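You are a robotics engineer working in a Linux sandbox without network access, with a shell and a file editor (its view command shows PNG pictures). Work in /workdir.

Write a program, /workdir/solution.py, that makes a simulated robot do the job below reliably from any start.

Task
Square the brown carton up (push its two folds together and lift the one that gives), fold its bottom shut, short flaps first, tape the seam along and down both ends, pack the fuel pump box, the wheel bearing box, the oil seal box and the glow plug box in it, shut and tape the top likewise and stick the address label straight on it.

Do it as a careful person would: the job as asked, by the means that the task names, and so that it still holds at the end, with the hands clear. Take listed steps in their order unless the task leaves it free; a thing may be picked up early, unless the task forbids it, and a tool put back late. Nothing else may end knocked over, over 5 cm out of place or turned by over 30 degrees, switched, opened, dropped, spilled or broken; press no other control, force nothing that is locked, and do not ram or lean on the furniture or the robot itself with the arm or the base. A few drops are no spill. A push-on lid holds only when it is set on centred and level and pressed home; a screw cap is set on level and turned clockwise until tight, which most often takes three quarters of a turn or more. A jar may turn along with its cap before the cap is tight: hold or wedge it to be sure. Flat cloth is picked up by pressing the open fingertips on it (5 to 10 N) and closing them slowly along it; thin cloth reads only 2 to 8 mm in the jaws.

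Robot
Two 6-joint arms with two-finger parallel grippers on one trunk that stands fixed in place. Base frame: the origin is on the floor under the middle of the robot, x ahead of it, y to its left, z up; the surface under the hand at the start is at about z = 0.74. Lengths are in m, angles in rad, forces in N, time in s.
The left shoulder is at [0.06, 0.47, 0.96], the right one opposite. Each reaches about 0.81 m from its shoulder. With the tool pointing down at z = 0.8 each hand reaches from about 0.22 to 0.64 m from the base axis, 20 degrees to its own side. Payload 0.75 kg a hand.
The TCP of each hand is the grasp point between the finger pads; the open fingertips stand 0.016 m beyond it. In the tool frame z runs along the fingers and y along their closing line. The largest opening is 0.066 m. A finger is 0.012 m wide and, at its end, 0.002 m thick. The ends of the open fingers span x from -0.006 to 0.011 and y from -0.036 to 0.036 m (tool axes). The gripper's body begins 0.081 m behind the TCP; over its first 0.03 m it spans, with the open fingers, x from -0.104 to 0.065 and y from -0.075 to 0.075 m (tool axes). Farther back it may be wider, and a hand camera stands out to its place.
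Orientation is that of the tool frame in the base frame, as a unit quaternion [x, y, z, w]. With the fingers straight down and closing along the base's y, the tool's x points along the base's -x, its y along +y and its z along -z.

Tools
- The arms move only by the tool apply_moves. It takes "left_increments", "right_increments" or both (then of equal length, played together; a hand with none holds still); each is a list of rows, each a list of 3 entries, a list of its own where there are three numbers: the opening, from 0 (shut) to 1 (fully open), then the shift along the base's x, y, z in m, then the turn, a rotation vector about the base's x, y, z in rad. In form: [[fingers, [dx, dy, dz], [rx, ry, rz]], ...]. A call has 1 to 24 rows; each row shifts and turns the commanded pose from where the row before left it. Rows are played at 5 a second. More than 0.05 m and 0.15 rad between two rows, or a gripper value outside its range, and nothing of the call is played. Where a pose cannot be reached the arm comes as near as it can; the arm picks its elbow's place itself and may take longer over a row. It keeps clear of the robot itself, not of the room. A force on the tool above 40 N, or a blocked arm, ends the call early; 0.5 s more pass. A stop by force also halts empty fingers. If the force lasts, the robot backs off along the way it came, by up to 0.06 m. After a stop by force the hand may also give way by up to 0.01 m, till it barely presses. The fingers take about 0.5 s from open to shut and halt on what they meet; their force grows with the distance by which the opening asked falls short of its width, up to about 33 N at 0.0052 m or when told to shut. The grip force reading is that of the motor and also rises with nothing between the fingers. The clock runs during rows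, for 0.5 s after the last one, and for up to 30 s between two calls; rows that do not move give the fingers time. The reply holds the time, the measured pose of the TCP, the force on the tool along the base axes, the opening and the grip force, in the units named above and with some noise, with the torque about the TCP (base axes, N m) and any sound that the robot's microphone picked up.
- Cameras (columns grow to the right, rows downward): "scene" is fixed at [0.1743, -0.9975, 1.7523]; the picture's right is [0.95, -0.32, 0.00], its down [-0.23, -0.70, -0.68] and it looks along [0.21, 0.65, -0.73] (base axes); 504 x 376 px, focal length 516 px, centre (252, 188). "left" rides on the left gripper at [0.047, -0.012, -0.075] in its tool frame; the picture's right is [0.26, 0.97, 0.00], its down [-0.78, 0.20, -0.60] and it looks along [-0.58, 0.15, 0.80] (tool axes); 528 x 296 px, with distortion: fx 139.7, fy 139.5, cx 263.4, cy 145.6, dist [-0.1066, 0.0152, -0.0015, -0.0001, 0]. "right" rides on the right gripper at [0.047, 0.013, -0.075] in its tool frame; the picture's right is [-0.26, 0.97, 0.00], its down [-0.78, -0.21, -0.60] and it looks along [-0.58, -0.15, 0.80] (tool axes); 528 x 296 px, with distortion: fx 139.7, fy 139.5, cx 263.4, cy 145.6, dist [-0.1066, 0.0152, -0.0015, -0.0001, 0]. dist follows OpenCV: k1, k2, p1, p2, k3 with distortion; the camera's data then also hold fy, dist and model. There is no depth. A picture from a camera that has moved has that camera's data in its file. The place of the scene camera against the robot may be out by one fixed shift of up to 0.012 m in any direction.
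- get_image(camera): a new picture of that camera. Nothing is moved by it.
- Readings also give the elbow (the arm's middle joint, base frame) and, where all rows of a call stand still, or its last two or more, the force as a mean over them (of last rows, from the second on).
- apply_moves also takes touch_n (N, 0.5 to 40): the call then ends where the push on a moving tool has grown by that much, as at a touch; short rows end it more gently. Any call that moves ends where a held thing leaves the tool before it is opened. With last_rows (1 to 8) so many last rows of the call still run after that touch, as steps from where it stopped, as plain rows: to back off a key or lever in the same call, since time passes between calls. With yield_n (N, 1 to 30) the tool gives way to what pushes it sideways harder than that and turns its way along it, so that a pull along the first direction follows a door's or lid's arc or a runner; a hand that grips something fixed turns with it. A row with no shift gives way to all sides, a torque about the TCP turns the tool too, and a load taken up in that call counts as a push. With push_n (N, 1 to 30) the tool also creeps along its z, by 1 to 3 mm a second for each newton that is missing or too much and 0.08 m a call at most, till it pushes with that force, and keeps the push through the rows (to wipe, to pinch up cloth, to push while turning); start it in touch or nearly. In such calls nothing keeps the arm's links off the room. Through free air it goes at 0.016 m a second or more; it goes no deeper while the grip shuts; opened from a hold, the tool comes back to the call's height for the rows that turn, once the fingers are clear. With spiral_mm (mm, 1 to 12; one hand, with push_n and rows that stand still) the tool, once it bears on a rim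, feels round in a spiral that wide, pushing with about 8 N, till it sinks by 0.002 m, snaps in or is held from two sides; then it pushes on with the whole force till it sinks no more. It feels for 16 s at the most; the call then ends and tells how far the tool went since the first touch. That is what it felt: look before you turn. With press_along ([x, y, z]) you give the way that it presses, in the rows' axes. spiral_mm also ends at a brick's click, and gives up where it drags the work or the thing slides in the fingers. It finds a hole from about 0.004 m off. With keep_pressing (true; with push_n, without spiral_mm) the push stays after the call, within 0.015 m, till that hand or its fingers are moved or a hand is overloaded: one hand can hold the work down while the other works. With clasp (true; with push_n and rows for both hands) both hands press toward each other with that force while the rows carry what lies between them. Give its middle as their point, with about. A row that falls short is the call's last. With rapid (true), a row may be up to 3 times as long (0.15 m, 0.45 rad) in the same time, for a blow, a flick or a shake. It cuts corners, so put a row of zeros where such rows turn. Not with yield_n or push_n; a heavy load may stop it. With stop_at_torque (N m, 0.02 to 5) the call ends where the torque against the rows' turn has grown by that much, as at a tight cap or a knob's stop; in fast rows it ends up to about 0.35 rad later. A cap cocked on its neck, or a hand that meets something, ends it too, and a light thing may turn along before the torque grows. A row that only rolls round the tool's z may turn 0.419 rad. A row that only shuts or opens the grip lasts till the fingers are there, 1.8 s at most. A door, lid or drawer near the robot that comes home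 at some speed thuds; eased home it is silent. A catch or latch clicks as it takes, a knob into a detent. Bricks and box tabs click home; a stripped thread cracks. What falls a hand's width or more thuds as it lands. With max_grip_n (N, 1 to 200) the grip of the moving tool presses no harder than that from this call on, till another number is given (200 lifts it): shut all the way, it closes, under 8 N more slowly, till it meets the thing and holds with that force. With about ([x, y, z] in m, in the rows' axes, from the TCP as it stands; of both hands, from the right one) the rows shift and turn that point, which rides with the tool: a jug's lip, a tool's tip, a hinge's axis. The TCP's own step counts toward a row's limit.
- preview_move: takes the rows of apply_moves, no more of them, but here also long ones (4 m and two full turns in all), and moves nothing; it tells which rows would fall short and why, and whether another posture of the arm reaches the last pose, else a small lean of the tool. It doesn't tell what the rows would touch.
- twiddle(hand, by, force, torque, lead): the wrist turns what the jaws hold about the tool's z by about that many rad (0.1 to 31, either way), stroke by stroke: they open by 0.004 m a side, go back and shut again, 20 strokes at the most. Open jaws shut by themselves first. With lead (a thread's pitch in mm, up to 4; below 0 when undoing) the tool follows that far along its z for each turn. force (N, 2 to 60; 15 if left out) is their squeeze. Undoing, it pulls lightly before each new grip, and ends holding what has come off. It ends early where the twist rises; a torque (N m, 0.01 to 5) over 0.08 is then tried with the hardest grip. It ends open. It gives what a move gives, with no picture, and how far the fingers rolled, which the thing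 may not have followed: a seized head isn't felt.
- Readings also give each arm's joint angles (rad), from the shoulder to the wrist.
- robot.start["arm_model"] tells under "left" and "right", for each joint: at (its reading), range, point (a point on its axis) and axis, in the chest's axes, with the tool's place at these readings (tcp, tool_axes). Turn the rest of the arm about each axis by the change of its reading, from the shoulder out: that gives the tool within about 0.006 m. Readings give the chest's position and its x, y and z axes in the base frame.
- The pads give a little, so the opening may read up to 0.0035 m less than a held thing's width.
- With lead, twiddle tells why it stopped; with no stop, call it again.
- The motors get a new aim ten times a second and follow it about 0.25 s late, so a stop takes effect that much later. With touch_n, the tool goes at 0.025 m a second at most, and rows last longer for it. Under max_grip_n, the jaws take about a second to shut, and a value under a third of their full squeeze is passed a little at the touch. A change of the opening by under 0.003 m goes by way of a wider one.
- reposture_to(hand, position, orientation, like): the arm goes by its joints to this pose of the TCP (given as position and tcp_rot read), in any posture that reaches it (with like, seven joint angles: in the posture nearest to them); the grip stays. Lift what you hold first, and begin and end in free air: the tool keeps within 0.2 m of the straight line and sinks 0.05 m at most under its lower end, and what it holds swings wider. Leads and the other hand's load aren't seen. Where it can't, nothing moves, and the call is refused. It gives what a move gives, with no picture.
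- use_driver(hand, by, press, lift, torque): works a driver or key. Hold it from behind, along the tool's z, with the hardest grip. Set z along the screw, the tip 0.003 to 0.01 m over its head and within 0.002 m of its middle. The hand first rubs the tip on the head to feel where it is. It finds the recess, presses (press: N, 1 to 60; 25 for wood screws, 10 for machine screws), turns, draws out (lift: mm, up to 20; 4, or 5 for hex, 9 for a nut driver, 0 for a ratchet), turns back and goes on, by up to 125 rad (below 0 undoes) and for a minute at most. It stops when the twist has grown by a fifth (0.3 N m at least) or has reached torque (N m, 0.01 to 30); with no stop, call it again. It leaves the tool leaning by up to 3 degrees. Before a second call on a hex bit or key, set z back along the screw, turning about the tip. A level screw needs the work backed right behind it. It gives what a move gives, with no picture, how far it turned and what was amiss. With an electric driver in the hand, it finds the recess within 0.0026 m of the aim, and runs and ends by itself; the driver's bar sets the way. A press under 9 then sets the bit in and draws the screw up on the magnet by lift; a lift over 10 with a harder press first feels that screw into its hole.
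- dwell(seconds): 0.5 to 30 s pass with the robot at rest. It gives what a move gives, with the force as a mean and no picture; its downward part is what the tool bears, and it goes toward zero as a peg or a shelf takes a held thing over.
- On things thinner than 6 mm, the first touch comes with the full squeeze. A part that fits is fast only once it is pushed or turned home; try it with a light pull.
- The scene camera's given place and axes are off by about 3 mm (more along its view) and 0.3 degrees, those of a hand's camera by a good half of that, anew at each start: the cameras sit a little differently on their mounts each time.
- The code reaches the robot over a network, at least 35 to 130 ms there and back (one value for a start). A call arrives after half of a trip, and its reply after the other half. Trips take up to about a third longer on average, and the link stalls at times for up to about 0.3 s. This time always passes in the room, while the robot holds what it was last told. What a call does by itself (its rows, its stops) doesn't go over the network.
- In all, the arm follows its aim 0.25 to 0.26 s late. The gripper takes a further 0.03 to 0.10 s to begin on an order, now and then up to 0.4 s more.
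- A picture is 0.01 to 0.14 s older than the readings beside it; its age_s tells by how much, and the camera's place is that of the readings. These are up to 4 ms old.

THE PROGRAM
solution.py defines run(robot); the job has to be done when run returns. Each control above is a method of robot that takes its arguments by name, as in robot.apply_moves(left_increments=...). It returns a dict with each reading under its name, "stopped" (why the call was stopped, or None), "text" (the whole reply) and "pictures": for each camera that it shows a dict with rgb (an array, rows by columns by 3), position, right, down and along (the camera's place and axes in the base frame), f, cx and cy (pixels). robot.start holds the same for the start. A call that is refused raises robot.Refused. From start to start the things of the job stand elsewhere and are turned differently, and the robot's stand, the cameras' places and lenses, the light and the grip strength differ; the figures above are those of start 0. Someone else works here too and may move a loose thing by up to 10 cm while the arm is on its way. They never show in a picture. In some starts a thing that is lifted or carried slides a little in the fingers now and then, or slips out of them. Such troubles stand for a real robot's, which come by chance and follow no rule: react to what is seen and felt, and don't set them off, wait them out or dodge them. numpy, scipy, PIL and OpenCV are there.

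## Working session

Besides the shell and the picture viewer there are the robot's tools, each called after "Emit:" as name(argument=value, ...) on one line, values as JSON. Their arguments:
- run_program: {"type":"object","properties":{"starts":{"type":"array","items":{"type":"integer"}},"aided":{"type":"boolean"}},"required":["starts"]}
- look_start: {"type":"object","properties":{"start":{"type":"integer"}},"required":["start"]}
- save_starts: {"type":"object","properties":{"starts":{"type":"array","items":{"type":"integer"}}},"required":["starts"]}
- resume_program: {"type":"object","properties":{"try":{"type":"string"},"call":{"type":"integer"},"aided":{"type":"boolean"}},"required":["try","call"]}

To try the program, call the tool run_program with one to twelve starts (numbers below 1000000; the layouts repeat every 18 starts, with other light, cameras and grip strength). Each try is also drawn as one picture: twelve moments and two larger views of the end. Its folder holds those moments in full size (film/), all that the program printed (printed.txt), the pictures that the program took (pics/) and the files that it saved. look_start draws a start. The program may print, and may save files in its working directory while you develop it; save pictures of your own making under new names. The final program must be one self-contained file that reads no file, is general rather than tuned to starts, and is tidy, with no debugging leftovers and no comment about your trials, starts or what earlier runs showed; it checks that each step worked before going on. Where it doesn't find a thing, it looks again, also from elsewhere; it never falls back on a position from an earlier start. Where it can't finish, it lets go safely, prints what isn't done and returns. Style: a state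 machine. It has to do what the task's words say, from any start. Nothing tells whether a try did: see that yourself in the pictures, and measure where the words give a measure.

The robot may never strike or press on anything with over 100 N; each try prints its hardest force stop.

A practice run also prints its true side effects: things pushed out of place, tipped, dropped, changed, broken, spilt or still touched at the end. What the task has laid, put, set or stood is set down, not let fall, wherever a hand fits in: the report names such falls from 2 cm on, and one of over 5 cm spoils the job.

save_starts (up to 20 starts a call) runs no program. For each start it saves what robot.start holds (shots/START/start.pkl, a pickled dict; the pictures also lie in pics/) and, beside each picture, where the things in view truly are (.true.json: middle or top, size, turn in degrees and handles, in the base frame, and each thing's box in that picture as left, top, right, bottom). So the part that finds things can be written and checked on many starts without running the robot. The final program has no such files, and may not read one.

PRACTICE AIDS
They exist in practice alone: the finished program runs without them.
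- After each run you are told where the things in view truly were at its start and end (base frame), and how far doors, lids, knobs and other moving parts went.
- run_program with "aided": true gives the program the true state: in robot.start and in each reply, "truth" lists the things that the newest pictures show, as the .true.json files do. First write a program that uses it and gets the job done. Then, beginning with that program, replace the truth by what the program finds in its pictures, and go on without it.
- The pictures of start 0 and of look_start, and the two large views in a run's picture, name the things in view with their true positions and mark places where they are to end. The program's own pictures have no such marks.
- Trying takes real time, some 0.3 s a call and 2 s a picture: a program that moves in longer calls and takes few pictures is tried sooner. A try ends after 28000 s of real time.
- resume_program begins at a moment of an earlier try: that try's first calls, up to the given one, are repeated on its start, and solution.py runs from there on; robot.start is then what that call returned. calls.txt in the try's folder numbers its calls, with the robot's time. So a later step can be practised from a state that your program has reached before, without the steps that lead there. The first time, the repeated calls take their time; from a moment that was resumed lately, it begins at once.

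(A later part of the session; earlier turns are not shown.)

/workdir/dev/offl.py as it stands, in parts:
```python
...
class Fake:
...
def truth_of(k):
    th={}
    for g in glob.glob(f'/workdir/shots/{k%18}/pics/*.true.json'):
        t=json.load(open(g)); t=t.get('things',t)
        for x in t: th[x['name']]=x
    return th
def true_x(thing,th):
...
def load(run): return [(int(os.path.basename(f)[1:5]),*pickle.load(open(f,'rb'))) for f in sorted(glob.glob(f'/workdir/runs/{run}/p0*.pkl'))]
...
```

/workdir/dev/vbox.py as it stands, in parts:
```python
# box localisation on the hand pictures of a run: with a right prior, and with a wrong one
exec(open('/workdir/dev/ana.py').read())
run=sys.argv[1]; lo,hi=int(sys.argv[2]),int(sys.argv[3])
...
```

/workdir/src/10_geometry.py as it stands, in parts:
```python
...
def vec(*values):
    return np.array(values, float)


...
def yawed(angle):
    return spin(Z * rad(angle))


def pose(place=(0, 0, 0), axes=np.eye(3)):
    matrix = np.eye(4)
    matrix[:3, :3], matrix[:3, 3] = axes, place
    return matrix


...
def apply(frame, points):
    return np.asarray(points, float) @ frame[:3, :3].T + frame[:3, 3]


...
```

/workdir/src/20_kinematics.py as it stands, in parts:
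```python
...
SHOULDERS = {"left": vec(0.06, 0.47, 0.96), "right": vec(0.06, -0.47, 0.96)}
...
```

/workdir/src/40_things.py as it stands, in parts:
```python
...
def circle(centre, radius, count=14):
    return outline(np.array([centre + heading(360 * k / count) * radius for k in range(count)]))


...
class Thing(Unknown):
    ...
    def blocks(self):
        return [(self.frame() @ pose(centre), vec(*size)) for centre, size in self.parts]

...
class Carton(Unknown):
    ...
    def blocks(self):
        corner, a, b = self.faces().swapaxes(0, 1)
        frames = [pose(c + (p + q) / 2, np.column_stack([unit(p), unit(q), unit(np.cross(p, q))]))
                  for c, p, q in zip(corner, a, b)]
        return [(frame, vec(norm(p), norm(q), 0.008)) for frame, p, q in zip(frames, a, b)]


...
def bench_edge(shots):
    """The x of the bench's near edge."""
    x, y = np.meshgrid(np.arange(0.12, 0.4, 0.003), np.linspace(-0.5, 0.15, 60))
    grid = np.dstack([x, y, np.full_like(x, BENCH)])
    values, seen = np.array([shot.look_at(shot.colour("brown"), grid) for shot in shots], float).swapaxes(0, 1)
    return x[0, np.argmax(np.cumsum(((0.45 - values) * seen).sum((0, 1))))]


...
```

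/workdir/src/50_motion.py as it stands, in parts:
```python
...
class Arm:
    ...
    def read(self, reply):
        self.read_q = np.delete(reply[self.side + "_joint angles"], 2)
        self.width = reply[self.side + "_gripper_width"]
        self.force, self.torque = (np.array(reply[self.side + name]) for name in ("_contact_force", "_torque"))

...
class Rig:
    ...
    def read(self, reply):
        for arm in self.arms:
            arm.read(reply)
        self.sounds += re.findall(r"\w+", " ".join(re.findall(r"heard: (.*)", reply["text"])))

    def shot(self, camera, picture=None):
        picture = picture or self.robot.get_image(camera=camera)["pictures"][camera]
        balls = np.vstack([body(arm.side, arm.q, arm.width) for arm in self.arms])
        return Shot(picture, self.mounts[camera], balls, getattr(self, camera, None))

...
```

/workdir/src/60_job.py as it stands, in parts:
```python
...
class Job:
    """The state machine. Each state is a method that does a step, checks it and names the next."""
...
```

```bash
cd /workdir && cat src/10_geometry.py src/20_kinematics.py src/30_vision.py
```

```text
"""Sets up, packs, tapes and labels a carton with two arms.

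The program is a state machine (class Job, at the end). It rests on three layers: a model
of the arms, a fit of simple shapes to the edges in the pictures, and moves that make up
for the arms' sag and friction. Lengths are in m, forces in N, and named angles in degrees.
"""
import re
from functools import lru_cache
from itertools import product

import cv2
import numpy as np
from scipy.spatial.transform import Rotation

# ---------------------------------------------------------------- geometry

X, Y, Z = np.eye(3)
FLAT = np.array([1.0, 1.0, 0.0])
rad, deg, norm, inv = np.radians, np.degrees, np.linalg.norm, np.linalg.inv


def vec(*values):
    return np.array(values, float)


def first(items):
    return items[0]


def level(points, height):
    return np.column_stack([points, np.full(len(points), height)])


def unit(v):
    return np.asarray(v, float) / norm(v)


def wrap(angle, period=360.0):
    return (angle + period / 2) % period - period / 2


def heading(angle):
    return vec(np.cos(rad(angle)), np.sin(rad(angle)), 0)


def azimuth(v):
    return deg(np.arctan2(v[1], v[0]))


def spin(rotvec):
    return cv2.Rodrigues(np.asarray(rotvec, float))[0]


def rotvec(matrix):
    return Rotation.from_matrix(matrix).as_rotvec()


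def yawed(angle):
    return spin(Z * rad(angle))


def pose(place=(0, 0, 0), axes=np.eye(3)):
    matrix = np.eye(4)
    matrix[:3, :3], matrix[:3, 3] = axes, place
    return matrix


def place(frame):
    return frame[:3, 3].copy()


def axes(frame):
    return frame[:3, :3].copy()


def shifted(frame, shift):
    return pose(place(frame) + shift, axes(frame))


def turned(frame, turn, centre):
    """The frame after a turn (a matrix) about a point."""
    return pose(centre + turn @ (place(frame) - centre), turn @ axes(frame))


def apply(frame, points):
    return np.asarray(points, float) @ frame[:3, :3].T + frame[:3, 3]


def difference(start, end):
    """Shift and rotation vector that lead from one frame to another."""
    return place(end) - place(start), rotvec(axes(end) @ axes(start).T)


def between(start, end, step, turn):
    """Evenly spaced frames that lead to the end, the start left out."""
    shift, swing = difference(start, end)
    count = int(np.ceil(max(norm(shift) / step, norm(swing) / turn, 1e-9)))
    return [pose(place(start) + shift * k / count, spin(swing * k / count) @ axes(start))
            for k in range(1, count + 1)]


def pointing(fingers, closing):
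    """Tool axes from the direction of the fingers and, roughly, their closing line."""
    z = unit(fingers)
    y = unit(closing - z * (closing @ z))
    return np.column_stack([np.cross(y, z), y, z])


def leaning(toward, tilt, roll=0.0):
    """Tool axes with the fingers swung out of the vertical toward an azimuth."""
    return yawed(toward) @ spin(-Y * rad(tilt)) @ np.diag([-1.0, 1, -1]) @ yawed(roll)


def facing(tool, camera_side):
    """The same grip, rolled by half a turn if that brings the camera to the given side."""
    return tool if tool[:, 0] @ camera_side > 0 else tool @ yawed(180)


# ---------------------------------------------------------------- the arms' model

SIDES = {"left": -1.0, "right": 1.0}
SHOULDERS = {"left": vec(0.06, 0.47, 0.96), "right": vec(0.06, -0.47, 0.96)}
UPPER_ARM, CRANK, FOREARM, HAND = np.hypot(0.3, 0.06), np.arctan2(0.06, 0.3), 0.3, 0.2
LIMITS = np.array([[-3.054, -1.815, 0.035, -3.054, -1.832, -3.054],
                   [3.054, 1.221, 3.106, 3.054, 2.199, 3.054]])
OPENING, FINGERTIP = 0.066, 0.016
BULK = 30                                            # so many of an arm's balls come before its fingers


def chain(side, q):
    """The tool's frame, with a point on each joint's axis and that axis."""
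    sign, frame, points, lines = SIDES[side], np.eye(3), [SHOULDERS[side]] * 2, []
    for joint, line in enumerate((Z * sign, Y, Y, Z * sign, Y, Z * sign)):
        lines.append(frame @ line)
        frame = frame @ spin(line * q[joint])
        if joint == 1:
            points.append(points[0] + frame @ vec(0.06, 0, 0.3))
        elif joint == 2:
            points += [points[2] + frame[:, 2] * FOREARM] * 3
    return pose(points[3] + frame[:, 2] * HAND, frame), np.array(points), np.array(lines)


def forward(side, q):
    return chain(side, q)[0]


def postures(side, tool):
    """The joint angles that give a tool frame, limits aside: none, or one for each wrist."""
    sign, wrist = SIDES[side], place(tool) - tool[:3, 2] * HAND - SHOULDERS[side]
    cosine = (wrist @ wrist - UPPER_ARM ** 2 - FOREARM ** 2) / (2 * UPPER_ARM * FOREARM)
    if abs(cosine) > 1:
        return []
    swing, bend = np.arctan2(wrist[1], wrist[0]), np.arccos(cosine)
    lean = (np.arctan2(norm(wrist[:2]), wrist[2])
            - np.arctan2(FOREARM * np.sin(bend), UPPER_ARM + FOREARM * cosine))
    m = (spin(Z * swing) @ spin(Y * (lean + bend))).T @ axes(tool)
    return [vec(sign * swing, lean - CRANK, bend + CRANK, sign * np.arctan2(k * m[1, 2], k * m[0, 2]),
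                k * np.arccos(np.clip(m[2, 2], -1, 1)), sign * np.arctan2(k * m[2, 1], -k * m[2, 0]))
            for k in (1, -1)]


def posture_near(side, tool, q):
    found = [q + wrap(other - q, 2 * np.pi) for other in postures(side, tool)]
    return min(found, key=lambda other: np.abs(other - q).sum(), default=None)


def leeway(q):
    """How far a posture is from the joint limits and from a straight wrist or elbow."""
    return min((q - LIMITS[0]).min(), (LIMITS[1] - q).min(), abs(q[4]), q[2] - CRANK)


def leeway_along(side, q, frames):
    """The least leeway on straight moves through the frames; below 0 where they fail."""
    least, last = leeway(q), forward(side, q)
    for frame in frames:
        for step in between(last, frame, 0.03, 0.1):
            q = posture_near(side, step, q)
            if q is None or least < 0:
                return -1.0
            least = min(least, leeway(q))
        last = frame
    return least


def body(side, q, width):
    """Balls (x, y, z, radius) that cover the arm and its hand."""
    tool, points, _ = chain(side, q)
    balls = [(0, y, -0.096, 0.03) for y in np.linspace(-0.055, 0.055, 5)]
    balls += [(0.05, 0, -0.085, 0.025), (-0.045, 0, -0.12, 0.028), (-0.085, 0, -0.125, 0.033),
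              (0, 0, -0.14, 0.038), (0, 0, -0.2, 0.045)]
    balls += [(k * 0.014, j * (width / 2 + 0.022), -0.07, 0.016) for k in (1, -1) for j in (1, -1)]
    for z, radius in ((0.011, 0.005), (0.002, 0.007), (-0.01, 0.009), (-0.025, 0.012),
                      (-0.043, 0.016), (-0.065, 0.02)):
        balls += [(0, k * (width / 2 + radius * 0.8), z, radius) for k in (1, -1)]
    balls = np.array(balls)
    balls[:, :3] = apply(tool, balls[:, :3])
    links = np.vstack([np.linspace(points[1], points[2], 8), np.linspace(points[2], points[3], 8)])
    return np.vstack([np.column_stack([links, np.full(len(links), 0.04)]), balls])


# ---------------------------------------------------------------- fitting shapes to pictures

class Unknown:
    """Numbers to be estimated, with what is believed of them beforehand."""

    def __init__(self, value, spread=0.0):
        self.x = np.array(value, float)
        self.believe(spread)

    def believe(self, spread):
        self.mean, self.spread = self.x.copy(), np.broadcast_to(spread, self.x.shape).astype(float)


@lru_cache
def pixel_rays(lens, width, height):
    """Unit rays, in the camera's axes, of every second pixel."""
    fx, fy, cx, cy, k1, k2 = lens[:6]
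    x, y = np.meshgrid((np.arange(0, width, 2) + 0.5 - cx) / fx, (np.arange(0, height, 2) + 0.5 - cy) / fy)
    true, seen = np.linspace(0, 3, 300), np.hypot(x, y) + 1e-9
    scale = np.interp(seen, true * (1 + k1 * true ** 2 + k2 * true ** 4), true) / seen
    rays = np.dstack([x * scale, y * scale, np.ones_like(x)])
    return (rays / norm(rays, axis=2, keepdims=True)).astype(np.float32)


class Shot:
    """One picture. Its camera's frame follows the calibration."""

    def __init__(self, picture, mount, balls, arm=None):
        self.rgb = np.asarray(picture["rgb"], np.uint8)
        self.size = vec(*self.rgb.shape[1::-1])
        self.given = pose(picture["position"], np.column_stack([picture[k] for k in ("right", "down", "along")]))
        self.lens = (picture["f"], picture.get("fy", picture["f"]), picture["cx"], picture["cy"],
                     *picture.get("dist", [0] * 5)[:4])
        self.mount, self.side = mount, arm and arm.side
        self.unknowns = [mount]
        if arm:
            self.q, self.offsets, self.play = arm.read_q, arm.offsets, Unknown(np.zeros(6), JOINT_PLAY)
            self.given = inv(forward(arm.side, self.q)) @ self.given
            self.unknowns += [self.offsets, self.play]
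        image = self.rgb.astype(np.float32)
        self.smooth = cv2.GaussianBlur(image, (0, 0), 0.6)
        self.level = cv2.GaussianBlur(image.mean(2), (0, 0), 2.5) + 25
        self.hsv = cv2.cvtColor(self.smooth / 255, cv2.COLOR_RGB2HSV)
        self.robot, self.matches = self.robot_depth(balls), {}

    def frame(self):
        frame = self.given @ pose(self.mount.x[:3], spin(self.mount.x[3:]))
        return forward(self.side, self.q + self.offsets.x + self.play.x) @ frame if self.side else frame

    def pixels(self, local):
        """Pixels of points that are given in the camera's axes."""
        fx, fy, cx, cy, k1, k2, p1, p2 = self.lens
        depth = np.maximum(local[..., 2], 1e-4)
        x, y = local[..., 0] / depth, local[..., 1] / depth
        r2 = np.minimum(x * x + y * y, 30)
        gain = 1 + k1 * r2 + k2 * r2 * r2
        return np.stack([(x * gain + 2 * p1 * x * y + p2 * (r2 + 2 * x * x)) * fx + cx,
                         (y * gain + 2 * p2 * x * y + p1 * (r2 + 2 * y * y)) * fy + cy], -1)

    def project(self, points):
        return self.pixels(apply(inv(self.frame()), points))

    @staticmethod
    def sample(image, pixels):
        grid = np.asarray(pixels, np.float32).reshape(-1, pixels.shape[-2], 2)
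        values = cv2.remap(image, grid, None, cv2.INTER_LINEAR, borderMode=cv2.BORDER_REPLICATE)
        return values.reshape(pixels.shape[:-1] + image.shape[2:])

    def robot_depth(self, balls):
        """For each pixel, how far away the robot is if that is what it shows."""
        rays = pixel_rays(self.lens, *self.size)
        depth = np.full(rays.shape[:2], 9.0, np.float32)
        for centre, radius in zip(apply(inv(self.frame()), balls[:, :3]), balls[:, 3]):
            distance = norm(centre)
            if distance > radius * 1.05:
                cone = min(np.arcsin(radius / distance) * 1.5 + 0.03, 1.5)
                hit = rays @ (centre / distance).astype(np.float32) > np.cos(cone)
                depth[hit] = np.minimum(depth[hit], distance)
        depth = cv2.resize(depth, self.rgb.shape[1::-1], interpolation=cv2.INTER_NEAREST)
        colourful = np.ptp(self.smooth, axis=2) > 24
        grey = ((self.hsv[..., 2] < 0.45) & ~colourful).astype(np.uint8)
        grey = cv2.dilate(cv2.morphologyEx(grey, cv2.MORPH_OPEN, np.ones((3, 3))), np.ones((7, 7)))
        return np.where(grey > 0, depth, np.float32(9))

    def shows(self, local, pixels):
        """Whether points lie in the picture and in front of the robot."""
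        inside = (pixels > 2).all(-1) & (pixels < self.size - 3).all(-1) & (local[..., 2] > 0.015)
        return inside & (self.sample(self.robot, pixels) > norm(local, axis=-1))

    def colour(self, name):
        """From 0 to 1, how well each pixel matches a named colour."""
        if name not in self.matches:
            match = 1.0
            for channel, (low, high, soft) in enumerate(COLOURS[name]):
                off = self.hsv[..., channel] - (low + high) / 2
                off = wrap(off) if channel == 0 else off
                match = match * np.clip(((high - low) / 2 - np.abs(off)) / soft + 0.5, 0, 1)
            self.matches[name] = match.astype(np.float32)
        return self.matches[name]

    def look_at(self, image, points):
        """An image's values at points of the room, and which of the points can be seen."""
        local = apply(inv(self.frame()), points)
        pixels = self.pixels(local)
        return self.sample(image, pixels), self.shows(local, pixels)


JOINT_PLAY = rad(vec(0.12, 0.1, 0.12, 0.3, 0.3, 0.25))
ANY_HUE = (-400, 400, 1)
COLOURS = {"red": ((-15, 12, 5), (0.33, 2, 0.15), (0.2, 2, 0.1)),
           "orange": ((20, 40, 4), (0.72, 2, 0.08), (0.45, 2, 0.15)),
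           "yellow": ((38, 68, 4), (0.45, 2, 0.15), (0.35, 2, 0.15)),
           "green": ((80, 175, 15), (0.17, 2, 0.1), (0.15, 2, 0.08)),
           "blue": ((200, 255, 10), (0.25, 2, 0.15), (0.22, 2, 0.1)),
           "tan": ((28, 46, 4), (0.2, 0.68, 0.08), (0.5, 2, 0.2)),
           "brown": ((12, 46, 5), (0.3, 0.85, 0.1), (0.15, 2, 0.1)),
           "white": (ANY_HUE, (-1, 0.2, 0.08), (0.6, 2, 0.15)),
           "dark": (ANY_HUE, (-1, 2, 0.1), (-1, 0.33, 0.12))}


def hidden(eye, points, faces):
    """Which points lie behind one of the faces (each a corner and two sides)."""
    corner, a, b = faces[:, 0], faces[:, 1], faces[:, 2]
    normal, rays = np.cross(a, b), points - eye
    depth = ((corner - eye) * normal).sum(1) / (rays @ normal.T + 1e-15)
    behind = (depth > 0) & (depth < 1 - 0.004 / norm(rays, axis=1, keepdims=True))
    for dual in (np.cross(b, normal), np.cross(normal, a)):
        dual = dual / (normal * normal).sum(1, keepdims=True)
        share = ((eye - corner) * dual).sum(1) + depth * (rays @ dual.T)
        behind &= (share > 0) & (share < 1)
    return behind.any(1)


def slopes(function, unknowns, free):
    """The derivatives of a function by all free numbers; it depends on the given unknowns only."""
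    value = function()
    result = np.zeros((len(free),) + value.shape)
    for row, (unknown, index) in enumerate(free):
        if unknown in unknowns:
            unknown.x[index] += 1e-5
            result[row] = (function() - value) / 1e-5
            unknown.x[index] -= 1e-5
    return value, result


class Evidence:
    """The contrast across each visible piece of edge, and how the free numbers move that piece.

    Steps of the free numbers are counted in units of their spread."""
    PITCH = 0.5

    def __init__(self, things, shots, unknowns, reach, others=()):
        self.free = [(u, i) for u in unknowns for i in np.flatnonzero(u.spread)]
        self.spread = vec(*[u.spread[i] for u, i in self.free])
        self.start = vec(*[u.x[i] - u.mean[i] for u, i in self.free]) / self.spread
        self.offsets = np.arange(-reach, reach + 0.01, self.PITCH)
        shapes = [slopes(thing.edges, [thing], self.free) for thing in things]
        edges, motion = np.concatenate([s[0] for s in shapes]), np.concatenate([s[1] for s in shapes], 1)
        faces = np.concatenate([thing.faces() for thing in (*things, *others)])
        parts = [self.measure(shot, edges, motion, faces) for shot in shots]
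        self.shot = np.repeat(np.arange(len(shots)), [len(part[0]) for part in parts])
        self.edge, self.pixels, self.slope, self.contrast = (np.concatenate(p) for p in zip(*parts))
        self.slope *= self.spread

    def measure(self, shot, edges, motion, faces):
        view, swing = slopes(lambda: inv(shot.frame()), shot.unknowns, self.free)
        share = np.linspace(0, 1, 61)[1::2]
        points = edges[:, None, 0] + share[:, None] * (edges[:, None, 1] - edges[:, None, 0])
        local = apply(view, points)
        pixels = shot.pixels(local)
        run = np.cumsum(norm(np.gradient(pixels, axis=1), axis=2), 1) / 3.5 + 0.5
        edge, at = np.nonzero((np.diff(np.floor(run), axis=1, prepend=0) > 0) & shot.shows(local, pixels))
        seen = ~hidden(place(shot.frame()), points[edge, at], faces)
        edge, at = edge[seen], at[seen]
        points, local, pixels = points[edge, at], local[edge, at], pixels[edge, at]
        if not len(edge):
            return edge, pixels, np.zeros((0, len(self.free))), np.zeros((0, len(self.offsets)))
        lens = np.stack([shot.pixels(local + d * 1e-5) - pixels for d in (X, Y, Z)], -1) / 1e-5
        along = np.einsum("nij,nj->ni", lens, (edges[edge, 1] - edges[edge, 0]) @ axes(view).T)
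        along /= norm(along, axis=1, keepdims=True) + 1e-12
        across = along[:, ::-1] * [-1, 1]
        weight = share[at, None]
        moves = (motion[:, edge, 0] * (1 - weight) + motion[:, edge, 1] * weight) @ axes(view).T
        moves += np.einsum("fij,nj->fni", swing[:, :3, :3], points) + swing[:, None, :3, 3]
        slope = np.einsum("ni,nij,fnj->nf", across, lens, moves, optimize=True)
        steps = np.arange(self.offsets[0] - 1, self.offsets[-1] + 1.01, self.PITCH)
        line = pixels[:, None] + across[:, None] * steps[:, None]
        profile = sum(shot.sample(shot.smooth, line + along[:, None] * k) for k in (-3, -1, 1, 3)) / 4
        change, line = profile[:, 4:] - profile[:, :-4], line[:, 2:-2]
        tint = change - change.mean(2, keepdims=True)
        contrast = (norm(change, axis=2) + 2 * norm(tint, axis=2)) / shot.sample(shot.level, line)
        around = cv2.blur(contrast, (15, 1), borderType=cv2.BORDER_REFLECT)
        contrast = contrast ** 2 / (contrast ** 2 + (0.08 + 1.2 * around) ** 2)
        return edge, pixels, slope, np.where(shot.shows(local[:, None], line), contrast, 0.2)

    def score(self, steps, contrast):
        index = np.rint(steps @ self.slope.T / self.PITCH).astype(int) + len(self.offsets) // 2
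        values = contrast[np.arange(len(contrast)), np.clip(index, 0, len(self.offsets) - 1)]
        return values.sum(1) - 1.5 * ((self.start + steps) ** 2).sum(1)

    def search(self, width):
        """The best step that a random search finds."""
        random, count = np.random.default_rng(0), len(self.free)
        contrast = cv2.GaussianBlur(cv2.dilate(self.contrast, np.ones((1, 3))), (7, 1), 1.5)
        contrast[:, [0, -1]] = 0.15
        steps = random.normal(size=(3000, count)) * width * random.random((3000, 1)) ** 0.5
        steps[0] = 0
        for _ in range(14):
            best = steps[np.argsort(-self.score(steps, contrast))[:25]]
            noise = random.normal(size=(600, count)) * width * 0.05 ** random.random((600, 1))
            noise *= random.random((600, count)) < random.uniform(0.1, 0.8, (600, 1))
            steps = np.vstack([best, np.repeat(best, 24, 0) + noise])
        return best[0]

    def polish(self, step):
        """The step that lays the edges on the nearest ridges of contrast."""
        ridges = self.contrast ** 4
        for blur in np.geomspace(1.5, 0.7, 10):
            near = ridges * np.exp(-0.5 * ((self.offsets - (self.slope @ step)[:, None]) / blur) ** 2)
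            total = near.sum(1) + 1e-9
            weighted = self.slope.T * (0.5 * total / (total + 0.1))
            step = np.linalg.solve(weighted @ self.slope + np.eye(len(step)),
                                   weighted @ (near @ self.offsets / total) - self.start)
        return step

    def take(self, step):
        for (unknown, index), change in zip(self.free, step * self.spread):
            unknown.x[index] += change

    def support(self):
        """For each piece of edge, the contrast right at it."""
        return self.contrast[:, np.abs(self.offsets) < 0.9].max(1)

    def quality(self):
        return self.support().sum() / (len(self.edge) + 5)


def fit(things, shots, unknowns, reaches=(16, 8), others=()):
    """Adjusts the unknowns till the things' edges lie on those in the pictures."""
    for stage, reach in enumerate((*reaches, 5)):
        evidence = Evidence(things, shots, unknowns, reach, others)
        if len(evidence.edge):
            step = evidence.search(0.4 ** stage) if stage < len(reaches) else np.zeros(len(evidence.free))
            evidence.take(evidence.polish(step))
    return Evidence(things, shots, [], 5, others)
```

```bash
cd /workdir && cat dev/ana.py dev/dry2.py dev/drypatch.py dev/dryall.sh | cut -c1-220; ls runs | tail -22 | tr '\n' ' '
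```

```text
import sys
import glob,pickle,os
src=''.join(open(f).read() for f in sorted(glob.glob('/workdir/src/[0-9]*.py')))
h=open('/workdir/dev/harness.py').read().replace("_LOG=open('log.txt','w')","_LOG=sys.stdout")
exec(src+h)
class U(_U):
    def persistent_load(s,n): return None if n=='SPY' else globals()[n]
def loadjob(run,n): return U(open(f'/workdir/runs/{run}/job_{n}.pkl','rb')).load()[0]
def lastjob(run,n): return loadjob(run,max(k for k in (int(os.path.basename(f)[4:-4]) for f in glob.glob(f'/workdir/runs/{run}/job_*.pkl')) if k<=n))
def shot_of(job,run,n):
    c,pic,tr,rd=pickle.load(open(f'/workdir/runs/{run}/p{n:04d}.pkl','rb')); rd=dict(rd); rd['text']=''; job.rig.read(rd); return job.rig.shot(c,pic)
def draw(shot,things,name,sc=2,others=()):
    ev=Evidence(things,[shot],[],5,others); im=cv2.resize(shot.rgb[...,::-1],None,fx=sc,fy=sc,interpolation=cv2.INTER_CUBIC)
    for u,s in zip(ev.pixels,ev.support() if len(ev.edge) else []): cv2.circle(im,tuple(np.round((u+0.5)*sc-0.5).astype(int)),1,(0,255,0) if s>0.5 else (255,0,255),-1)
    cv2.imwrite(name,im)
def truecarton(run,n):
    f=pickle.load(open(f'/workdir/runs/{run}/f{n:04d}.pkl','rb'))
    t=Carton(np.eye(4),0); t.x[6:]=f[3][1]; t.hanging=False; t.put(f[3][0]); return t
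"""kinematic dry run: python dry2.py layouts... ; perfect tracking, no vision"""
import glob,json,pickle,sys,time,os,traceback
exec(''.join(open(f).read() for f in sorted(glob.glob('/workdir/src/[0-9]*.py'))))
_o=open('/workdir/dev/offl.py').read().split('\n'); exec('\n'.join(_o[2:]))
WORLD=pickle.load(open('/workdir/dev/world.pkl','rb')) if os.path.exists('/workdir/dev/world.pkl') else {}
class St: pass
def note(rig,arms):
    for a in arms:
        a.read_q=a.aim_q.copy(); a.width=max(a.grip*OPENING,getattr(a,'fakew',0.0024))
        St.lee[a.side]=min(St.lee[a.side],leeway(a.aim_q))
    b=[a.balls(a.aim_q) for a in rig.arms]
    e=[x[:42] for x in b] if St.state in('square_up','turn_over','stand_up') else b
    St.gap=min(St.gap,(norm(e[0][:,None,:3]-e[1][:,:3],axis=2)-e[0][:,None,3]-e[1][:,3]).min())
    if St.state in('square_up','stand_up'): b=e
    d=distance_to([STAND]); St.stand=min(St.stand,min((d(x[:,:3])-x[:,3]).min() for x in b))
    j=St.job; ts=[t for t in j.standing() if t is not j.carton and t is not j.flat and t not in j.packed and t is not getattr(j,'target',None)]
    for t in ts:
        d=distance_to(t.blocks()); g=min((d(x[:,:3])-x[:,3]).min() for x in b)
        if g<St.th[0]: St.th=(g,t.name[:4])
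def play(s,joints):
    for qs in zip(*joints.values()):
        for a,q in zip(joints,qs): a.aim_q=np.array(q)
        note(s,joints); St.rows+=1
Rig.play=play; Rig.send=lambda s,c:None
def rep(s,q): s.aim_q=q; s.read_q=q.copy(); St.rep+=1
Arm.reposture=rep; Arm.settle=lambda *a,**k:None
def feel(s,d,limit,*a,**k): s.shift(d*limit*0.45); return True
Arm.feel=feel
Job.follow=lambda *a,**k:None; Job.find_again=lambda *a,**k:0.0; Job.look=lambda *a:[]
if os.path.exists('/workdir/dev/drypatch.py'): exec(open('/workdir/dev/drypatch.py').read())
def dry(k,verbose):
    st=pickle.load(open(f'/workdir/shots/{k}/start.pkl','rb')); job=St.job=Job(Fake(st)); th=truth_of(k); job.rig.robot.dwell=lambda **k:st
    job.eye=np.array(st['pictures']['scene']['position']); job.edge=bench_edge([job.rig.shot('scene',st['pictures']['scene'])])
    for t in job.things:
        x=true_x(t,th); x=WORLD.get(k,{}).get(t.name) if x is None else x
        t.found=True; t.x=np.array(x if x is not None else (0.5,-0.55,8) if t is job.gun else (0.79,-0.2,-90),float)
    for a in job.rig.arms: a.aim_q=a.read_q=a.posture_for([pose((0.36,-0.27*SIDES[a.side],1.03),leaning(0,10))])[0]
    state='lay_out'; out=f'{k} edge {job.edge:.3f}: '; n=0
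    while hasattr(job,state) and n<60:
        St.lee={'left':9,'right':9}; St.gap=St.stand=9; St.th=(9,''); St.rep=St.rows=0; St.state=state; n+=1
        try: nx=getattr(job,state)()
        except Trouble as e: out+=f'\n   !! {state}: {e} line {[f.lineno for f in traceback.extract_tb(e.__traceback__)][1]}'; break
        if verbose or min(St.lee.values())<0.08 or St.gap<0.012 or St.stand<0.0 or St.th[0]<0.008:
            out+=f"\n   {state}: lee {min(St.lee['left'],1):.2f} {min(St.lee['right'],1):.2f} arms {min(St.gap,1)*1000:.0f} stand {min(St.stand,1)*1000:.0f} {St.th[1]} {min(St.th[0],1)*1000:.0f} rep {St.rep} rows {St.row
        if nx=='fold_short' and state=='stand_up': out+=f' at {mm(place(job.carton.frame())[:2])} flat {mm(job.flat.x[:2])}'
        state=nx
    print(out,flush=True)
if __name__=='__main__':
    v='-v' in sys.argv
    for k in [int(a) for a in sys.argv[1:] if a!='-v'] or range(18): dry(k,v)
labellog=gunlog=truth=show=lambda *a,**k:None
fit=lambda *a,**k:None
_f=Arm.fingers
def _fingers(s,o):
    s.fakew={'take_gun':0.0216}.get(St.state,0.0024) if s.side=='right' else 0.0024; _f(s,o)
Arm.fingers=_fingers
if os.environ.get('Q'):
    _t=Arm.travel
    def _travel(s,*f,**k):
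        g=s.posture_for(f,k.get('wrist',0))
        if St.state in os.environ['Q'].split(','): print('  travel',St.state,s.side,fm(s.aim_q,2),'->',g[0] is not None and fm(g[0],2),f'{g[1]:.2f}',mm(place(f[0])))
        return _t(s,*f,**k)
    Arm.travel=_travel
log=lambda *a,**k:None
def _torque(s):
    f,p=s.loads.get('press',(np.zeros(3),np.zeros(3))); return np.cross(axes(s.aim)@p,f)*1.3
Arm.torque=property(_torque,lambda s,v:None)
_ct=Job.check_tape
def _check(s):
    try: _ct(s)
    except Trouble: raise
    return 'take_label' if s.upright else 'turn_over'
Job.check_tape=_check
terr=lambda *a:''
def locate(*a,**k): a[0].quality=1; return True
_pk=Job.pick
def _pick(s,arm,box,grip):
    s.target=box; St.hops=getattr(St,'hops','')+f' {box.name.split()[1][:4]}:{arm.side[0]}{deg(np.arccos(-grip[2,2])):.0f}'; return _pk(s,arm,box,grip)
Job.pick=_pick; Job.check_hold=lambda *a:None
_st=Job.standing
_fs=Job.fold_short
def _fold(s):
    if s.upright: print('   hops',St.hops,'cpu %.0f'%(time.process_time()-St.t0)); St.hops=''
    else: St.t0=time.process_time()
    return _fs(s)
Job.fold_short=_fold
class _Ev:
    def quality(s): return 1
fit=lambda *a,**k:_Ev(); Thing.likeness=lambda *a:1; sketch=lambda *a:0
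Job.check_label=lambda s:'done'
#!/bin/bash
cd /workdir; python3 dev/dry2.py $V 0 1 2 3 4 5 6 7 8 > /tmp/d1.txt 2>&1 & python3 dev/dry2.py $V 9 10 11 12 13 14 15 16 17 > /tmp/d2.txt 2>&1; wait; cat /tmp/d1.txt /tmp/d2.txt > /tmp/d.txt
python3 - "$1" <<'PY'
import re,sys
out=''
for l in open('/tmp/d.txt'):
    if ' edge ' in l: out+='\n'+l.split()[0]+':'
    elif re.search(sys.argv[1]+'|!!|Error',l): out+=' '+re.sub(r' rows \d+.*| at \(.*','',l.strip())+' |'
print(out)
PY
081_start4 082_start4 083_start4 084_start4 085_start0 085_start10 085_start11 085_start12 085_start13 085_start2 085_start3 085_start5 085_start6 085_start7 085_start8 085_start9 086_start3 087_start3 088_start3 089_start2 090_start10 091_start10 
```

```bash
cd /workdir/runs && for s in 6 9; do echo "## $s"; grep -vE "GUN|follow_gun" 085_start$s/log.txt | tail -n 14 | cut -c1-230; tail -n 25 085_start$s/printed.txt | cut -c1-250;  ls 085_start$s | grep -v "^[pf][0-9]" | grep -v job_ | tr '\n' ' '; done; sed -n 420,430p 085_start6/calls.txt | cut -c1-250; cd ..; cat dev/layouts.py | head -30 | cut -c1-200
```

```text
## 6
  again #386 fuel pump box moved 0 q0.43 at(497,196)64 err(3,-4,-2)
down #402 l (337,37,777) e(-3,-0,4) r(0,0,-0) F(-2,3,2) w51.7 lee0.49
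  again #405 fuel pump box moved 2 q0.50 at(360,37)-0 err(-2,-1,-1)
=== pack at call 405 t=545 cpu=38
   hop fuel pump box right tilt10 False
  again #410 fuel pump box moved 2 q0.48 at(360,35)0 err(-2,-3,-1)
  again #411 fuel pump box moved 0 q0.48 at(360,35)1 err(-2,-3,-0)
  again #417 fuel pump box moved 0 q0.54 at(360,35)1 err(-2,-3,-0)
      NOTE #426 stopped in row 16 (right hand): the held thing left the tool; the commanded pose is now the measured one
TROUBLE pack a move was cut short: stopped in row 16 (right hand): the held thing left the tool; the commanded pose is now the measured one
 #426 l (358,271,1029) e(-2,1,-1) r(0,0,0) F(0,-0,0) w65.9 lee0.93
 #426 r (361,31,925) e(0,0,0) r(0,0,0) F(-2,-5,-1) w0.0 lee0.51
   TRUTH trouble #429 o(416,-182,793) az-34 w(0.00,0.00,-1.00) th87 U(90,90,90,90) L(-9,1,-31,-1)
sounds {'rip', 'snap'}
calls.pkl calls.txt film film.png gun204_0.png gun204_1.png gun204_2.png gun210_0.png gun210_1.png gun210_2.png log.txt pics printed.txt solution.py start.pkl ## 9
down #466 r (333,-166,787) e(-1,1,4) r(0,0,0) F(-1,-4,8) w51.7 lee0.71
  follow #471 o(373,-192,792) az148 w(-0.00,0.00,1.00) th93 U(-12,-1,-28,1) L(90,90,90,90) | q0.52 e(2,1,-0) r(0,0,0) th+0 U(-1,1,1,-0)
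   packed fuel pump box (0,0,0) 0.5425519 (56,1,-46)
=== pack at call 471 t=671 cpu=56
   hop wheel bearing box right tilt10 False
  again #476 wheel bearing box moved 3 q0.52 at(300,26)-1 err(2,-2,-0)
  again #477 wheel bearing box moved 0 q0.53 at(300,26)-0 err(2,-2,1)
  again #480 wheel bearing box moved 0 q0.50 at(300,26)-1 err(2,-2,0)
      NOTE #485 stopped in row 8 (right hand): the held thing left the tool; the commanded pose is now the measured one
TROUBLE pack a move was cut short: stopped in row 8 (right hand): the held thing left the tool; the commanded pose is now the measured one
 #485 l (329,450,1031) e(-1,0,1) r(-0,-0,-0) F(-0,0,1) w66.0 lee0.91
 #485 r (318,31,868) e(0,0,0) r(0,0,0) F(-0,0,1) w0.0 lee0.50
   TRUTH trouble #488 o(373,-192,792) az-32 w(0.00,0.00,-1.00) th87 U(90,90,90,90) L(-12,1,-28,-1)
sounds {'snap', 'rip'}
calls.pkl calls.txt film film.png gun221_0.png gun221_1.png gun221_2.png gun227_0.png gun227_1.png gun227_2.png log.txt pics printed.txt solution.py start.pkl 420 569.8 s apply_moves
421 570.7 s apply_moves
422 571.5 s apply_moves
423 572.3 s apply_moves
424 573.5 s apply_moves
425 574.9 s apply_moves
426 579.0 s apply_moves
427 579.1 s get_image
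428 579.2 s get_image
429 579.3 s get_image
import sys,json,glob; sys.path.insert(0,'/workdir/dev')
from cam import *
P=[];res=0.003
x0,x1,y0,y1=0.15,0.8,-0.75,0.42
for k in range(18):
    f=glob.glob(f'shots/{k}/pics/*scene.png')[0]; im,c=load(f)
    o=topview(im,c,0.74,x0,x1,y0,y1,res,grid=0)
    px=lambda p:(int((y1-p[1])/res),int((x1-p[0])/res))
    th={}
    for g in glob.glob(f'shots/{k}/pics/*.true.json'):
        t=json.load(open(g)); t=t.get('things',t)
        for x in t: th[x['name']]=x
    for n,x in th.items():
        if 'size' in x and 'centre' in x and 'carton' not in n:
            a=np.radians(x['yaw']); u=np.array([np.cos(a),np.sin(a)]); v=np.array([-u[1],u[0]]); s=x['size']
            cv2.polylines(o,[np.array([px(np.array(x['centre'][:2])+u*i*s[0]/2+v*j*s[1]/2) for i,j in((1,1),(1,-1),(-1,-1),(-1,1))])],True,(255,255,0),1)
    for y in(0,): cv2.line(o,px((x0,y)),px((x1,y)),(0,255,0),1)
    for x in(0.3,0.5): cv2.line(o,px((x,y0)),px((x,y1)),(0,255,0),1)
    cv2.putText(o,str(k),(3,16),0,0.6,(0,255,255),2); P.append(cv2.copyMakeBorder(o,1,1,1,1,0))
while len(P)%4: P.append(P[0]*0)
cv2.imwrite('v/out.png',np.vstack([np.hstack(P[i:i+4]) for i in range(0,len(P),4)]))
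```

```bash
cd /workdir && cat > /tmp/lay.py <<'E'
exec(open('/workdir/dev/ana.py').read())
import json
_o=open('/workdir/dev/offl.py').read().split('\n'); exec('\n'.join(_o[2:]))
S=900; tiles=[]
for k in range(18):
    st=pickle.load(open(f'/workdir/shots/{k}/start.pkl','rb')); job=Job(Fake(st)); th=truth_of(k); W=pickle.load(open('/workdir/dev/world.pkl','rb'))
    im=np.full((330,420,3),255,np.uint8); P=lambda p:(int((0.5-p[1])*330),int((0.98-p[0])*380))
    P=lambda p:(int((0.45-p[1])*350),int((1.0-p[0])*350))
    for t in job.things:
        x=true_x(t,th); x=W.get(k,{}).get(t.name) if x is None else x
        if x is None: continue
        t.x=np.array(x,float)
        col={'fuel':(0,0,220),'whee':(220,0,0),'oil ':(0,160,0),'glow':(0,180,220)}.get(t.name[:4],(90,90,90))
        for f,s in t.blocks()[:3]:
            cv2.polylines(im,[np.array([P(apply(f,s*vec(a,b,0)/2)) for a,b in((1,1),(1,-1),(-1,-1),(-1,1))])],True,col,1,cv2.LINE_AA)
    e=bench_edge([job.rig.shot('scene',st['pictures']['scene'])]); cv2.line(im,P((e,0.45)),P((e,-0.8)),(150,150,150))
    for sh in SHOULDERS.values(): cv2.circle(im,P(sh),int(0.6*350),(200,200,200))
    f=pose((0.39,-0.2,0),yawed(150)); cv2.polylines(im,[np.array([P(apply(f,vec(a*.11,b*.075,0))) for a,b in((1,1),(1,-1),(-1,-1),(-1,1))])],True,(200,0,200),1)
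    cv2.putText(im,str(k),(5,20),0,0.7,(0,0,0),2); tiles.append(im[30:300])
    cv2.putText(tiles[-1],str(k),(5,20),0,0.7,(0,0,0),2)
tiles+=[tiles[0]*0]*2
cv2.imwrite('/workdir/v/lay.png',np.vstack([np.hstack(tiles[i:i+4]) for i in range(0,20,4)]))
E
python3 /tmp/lay.py
```

```text
(no output)
```

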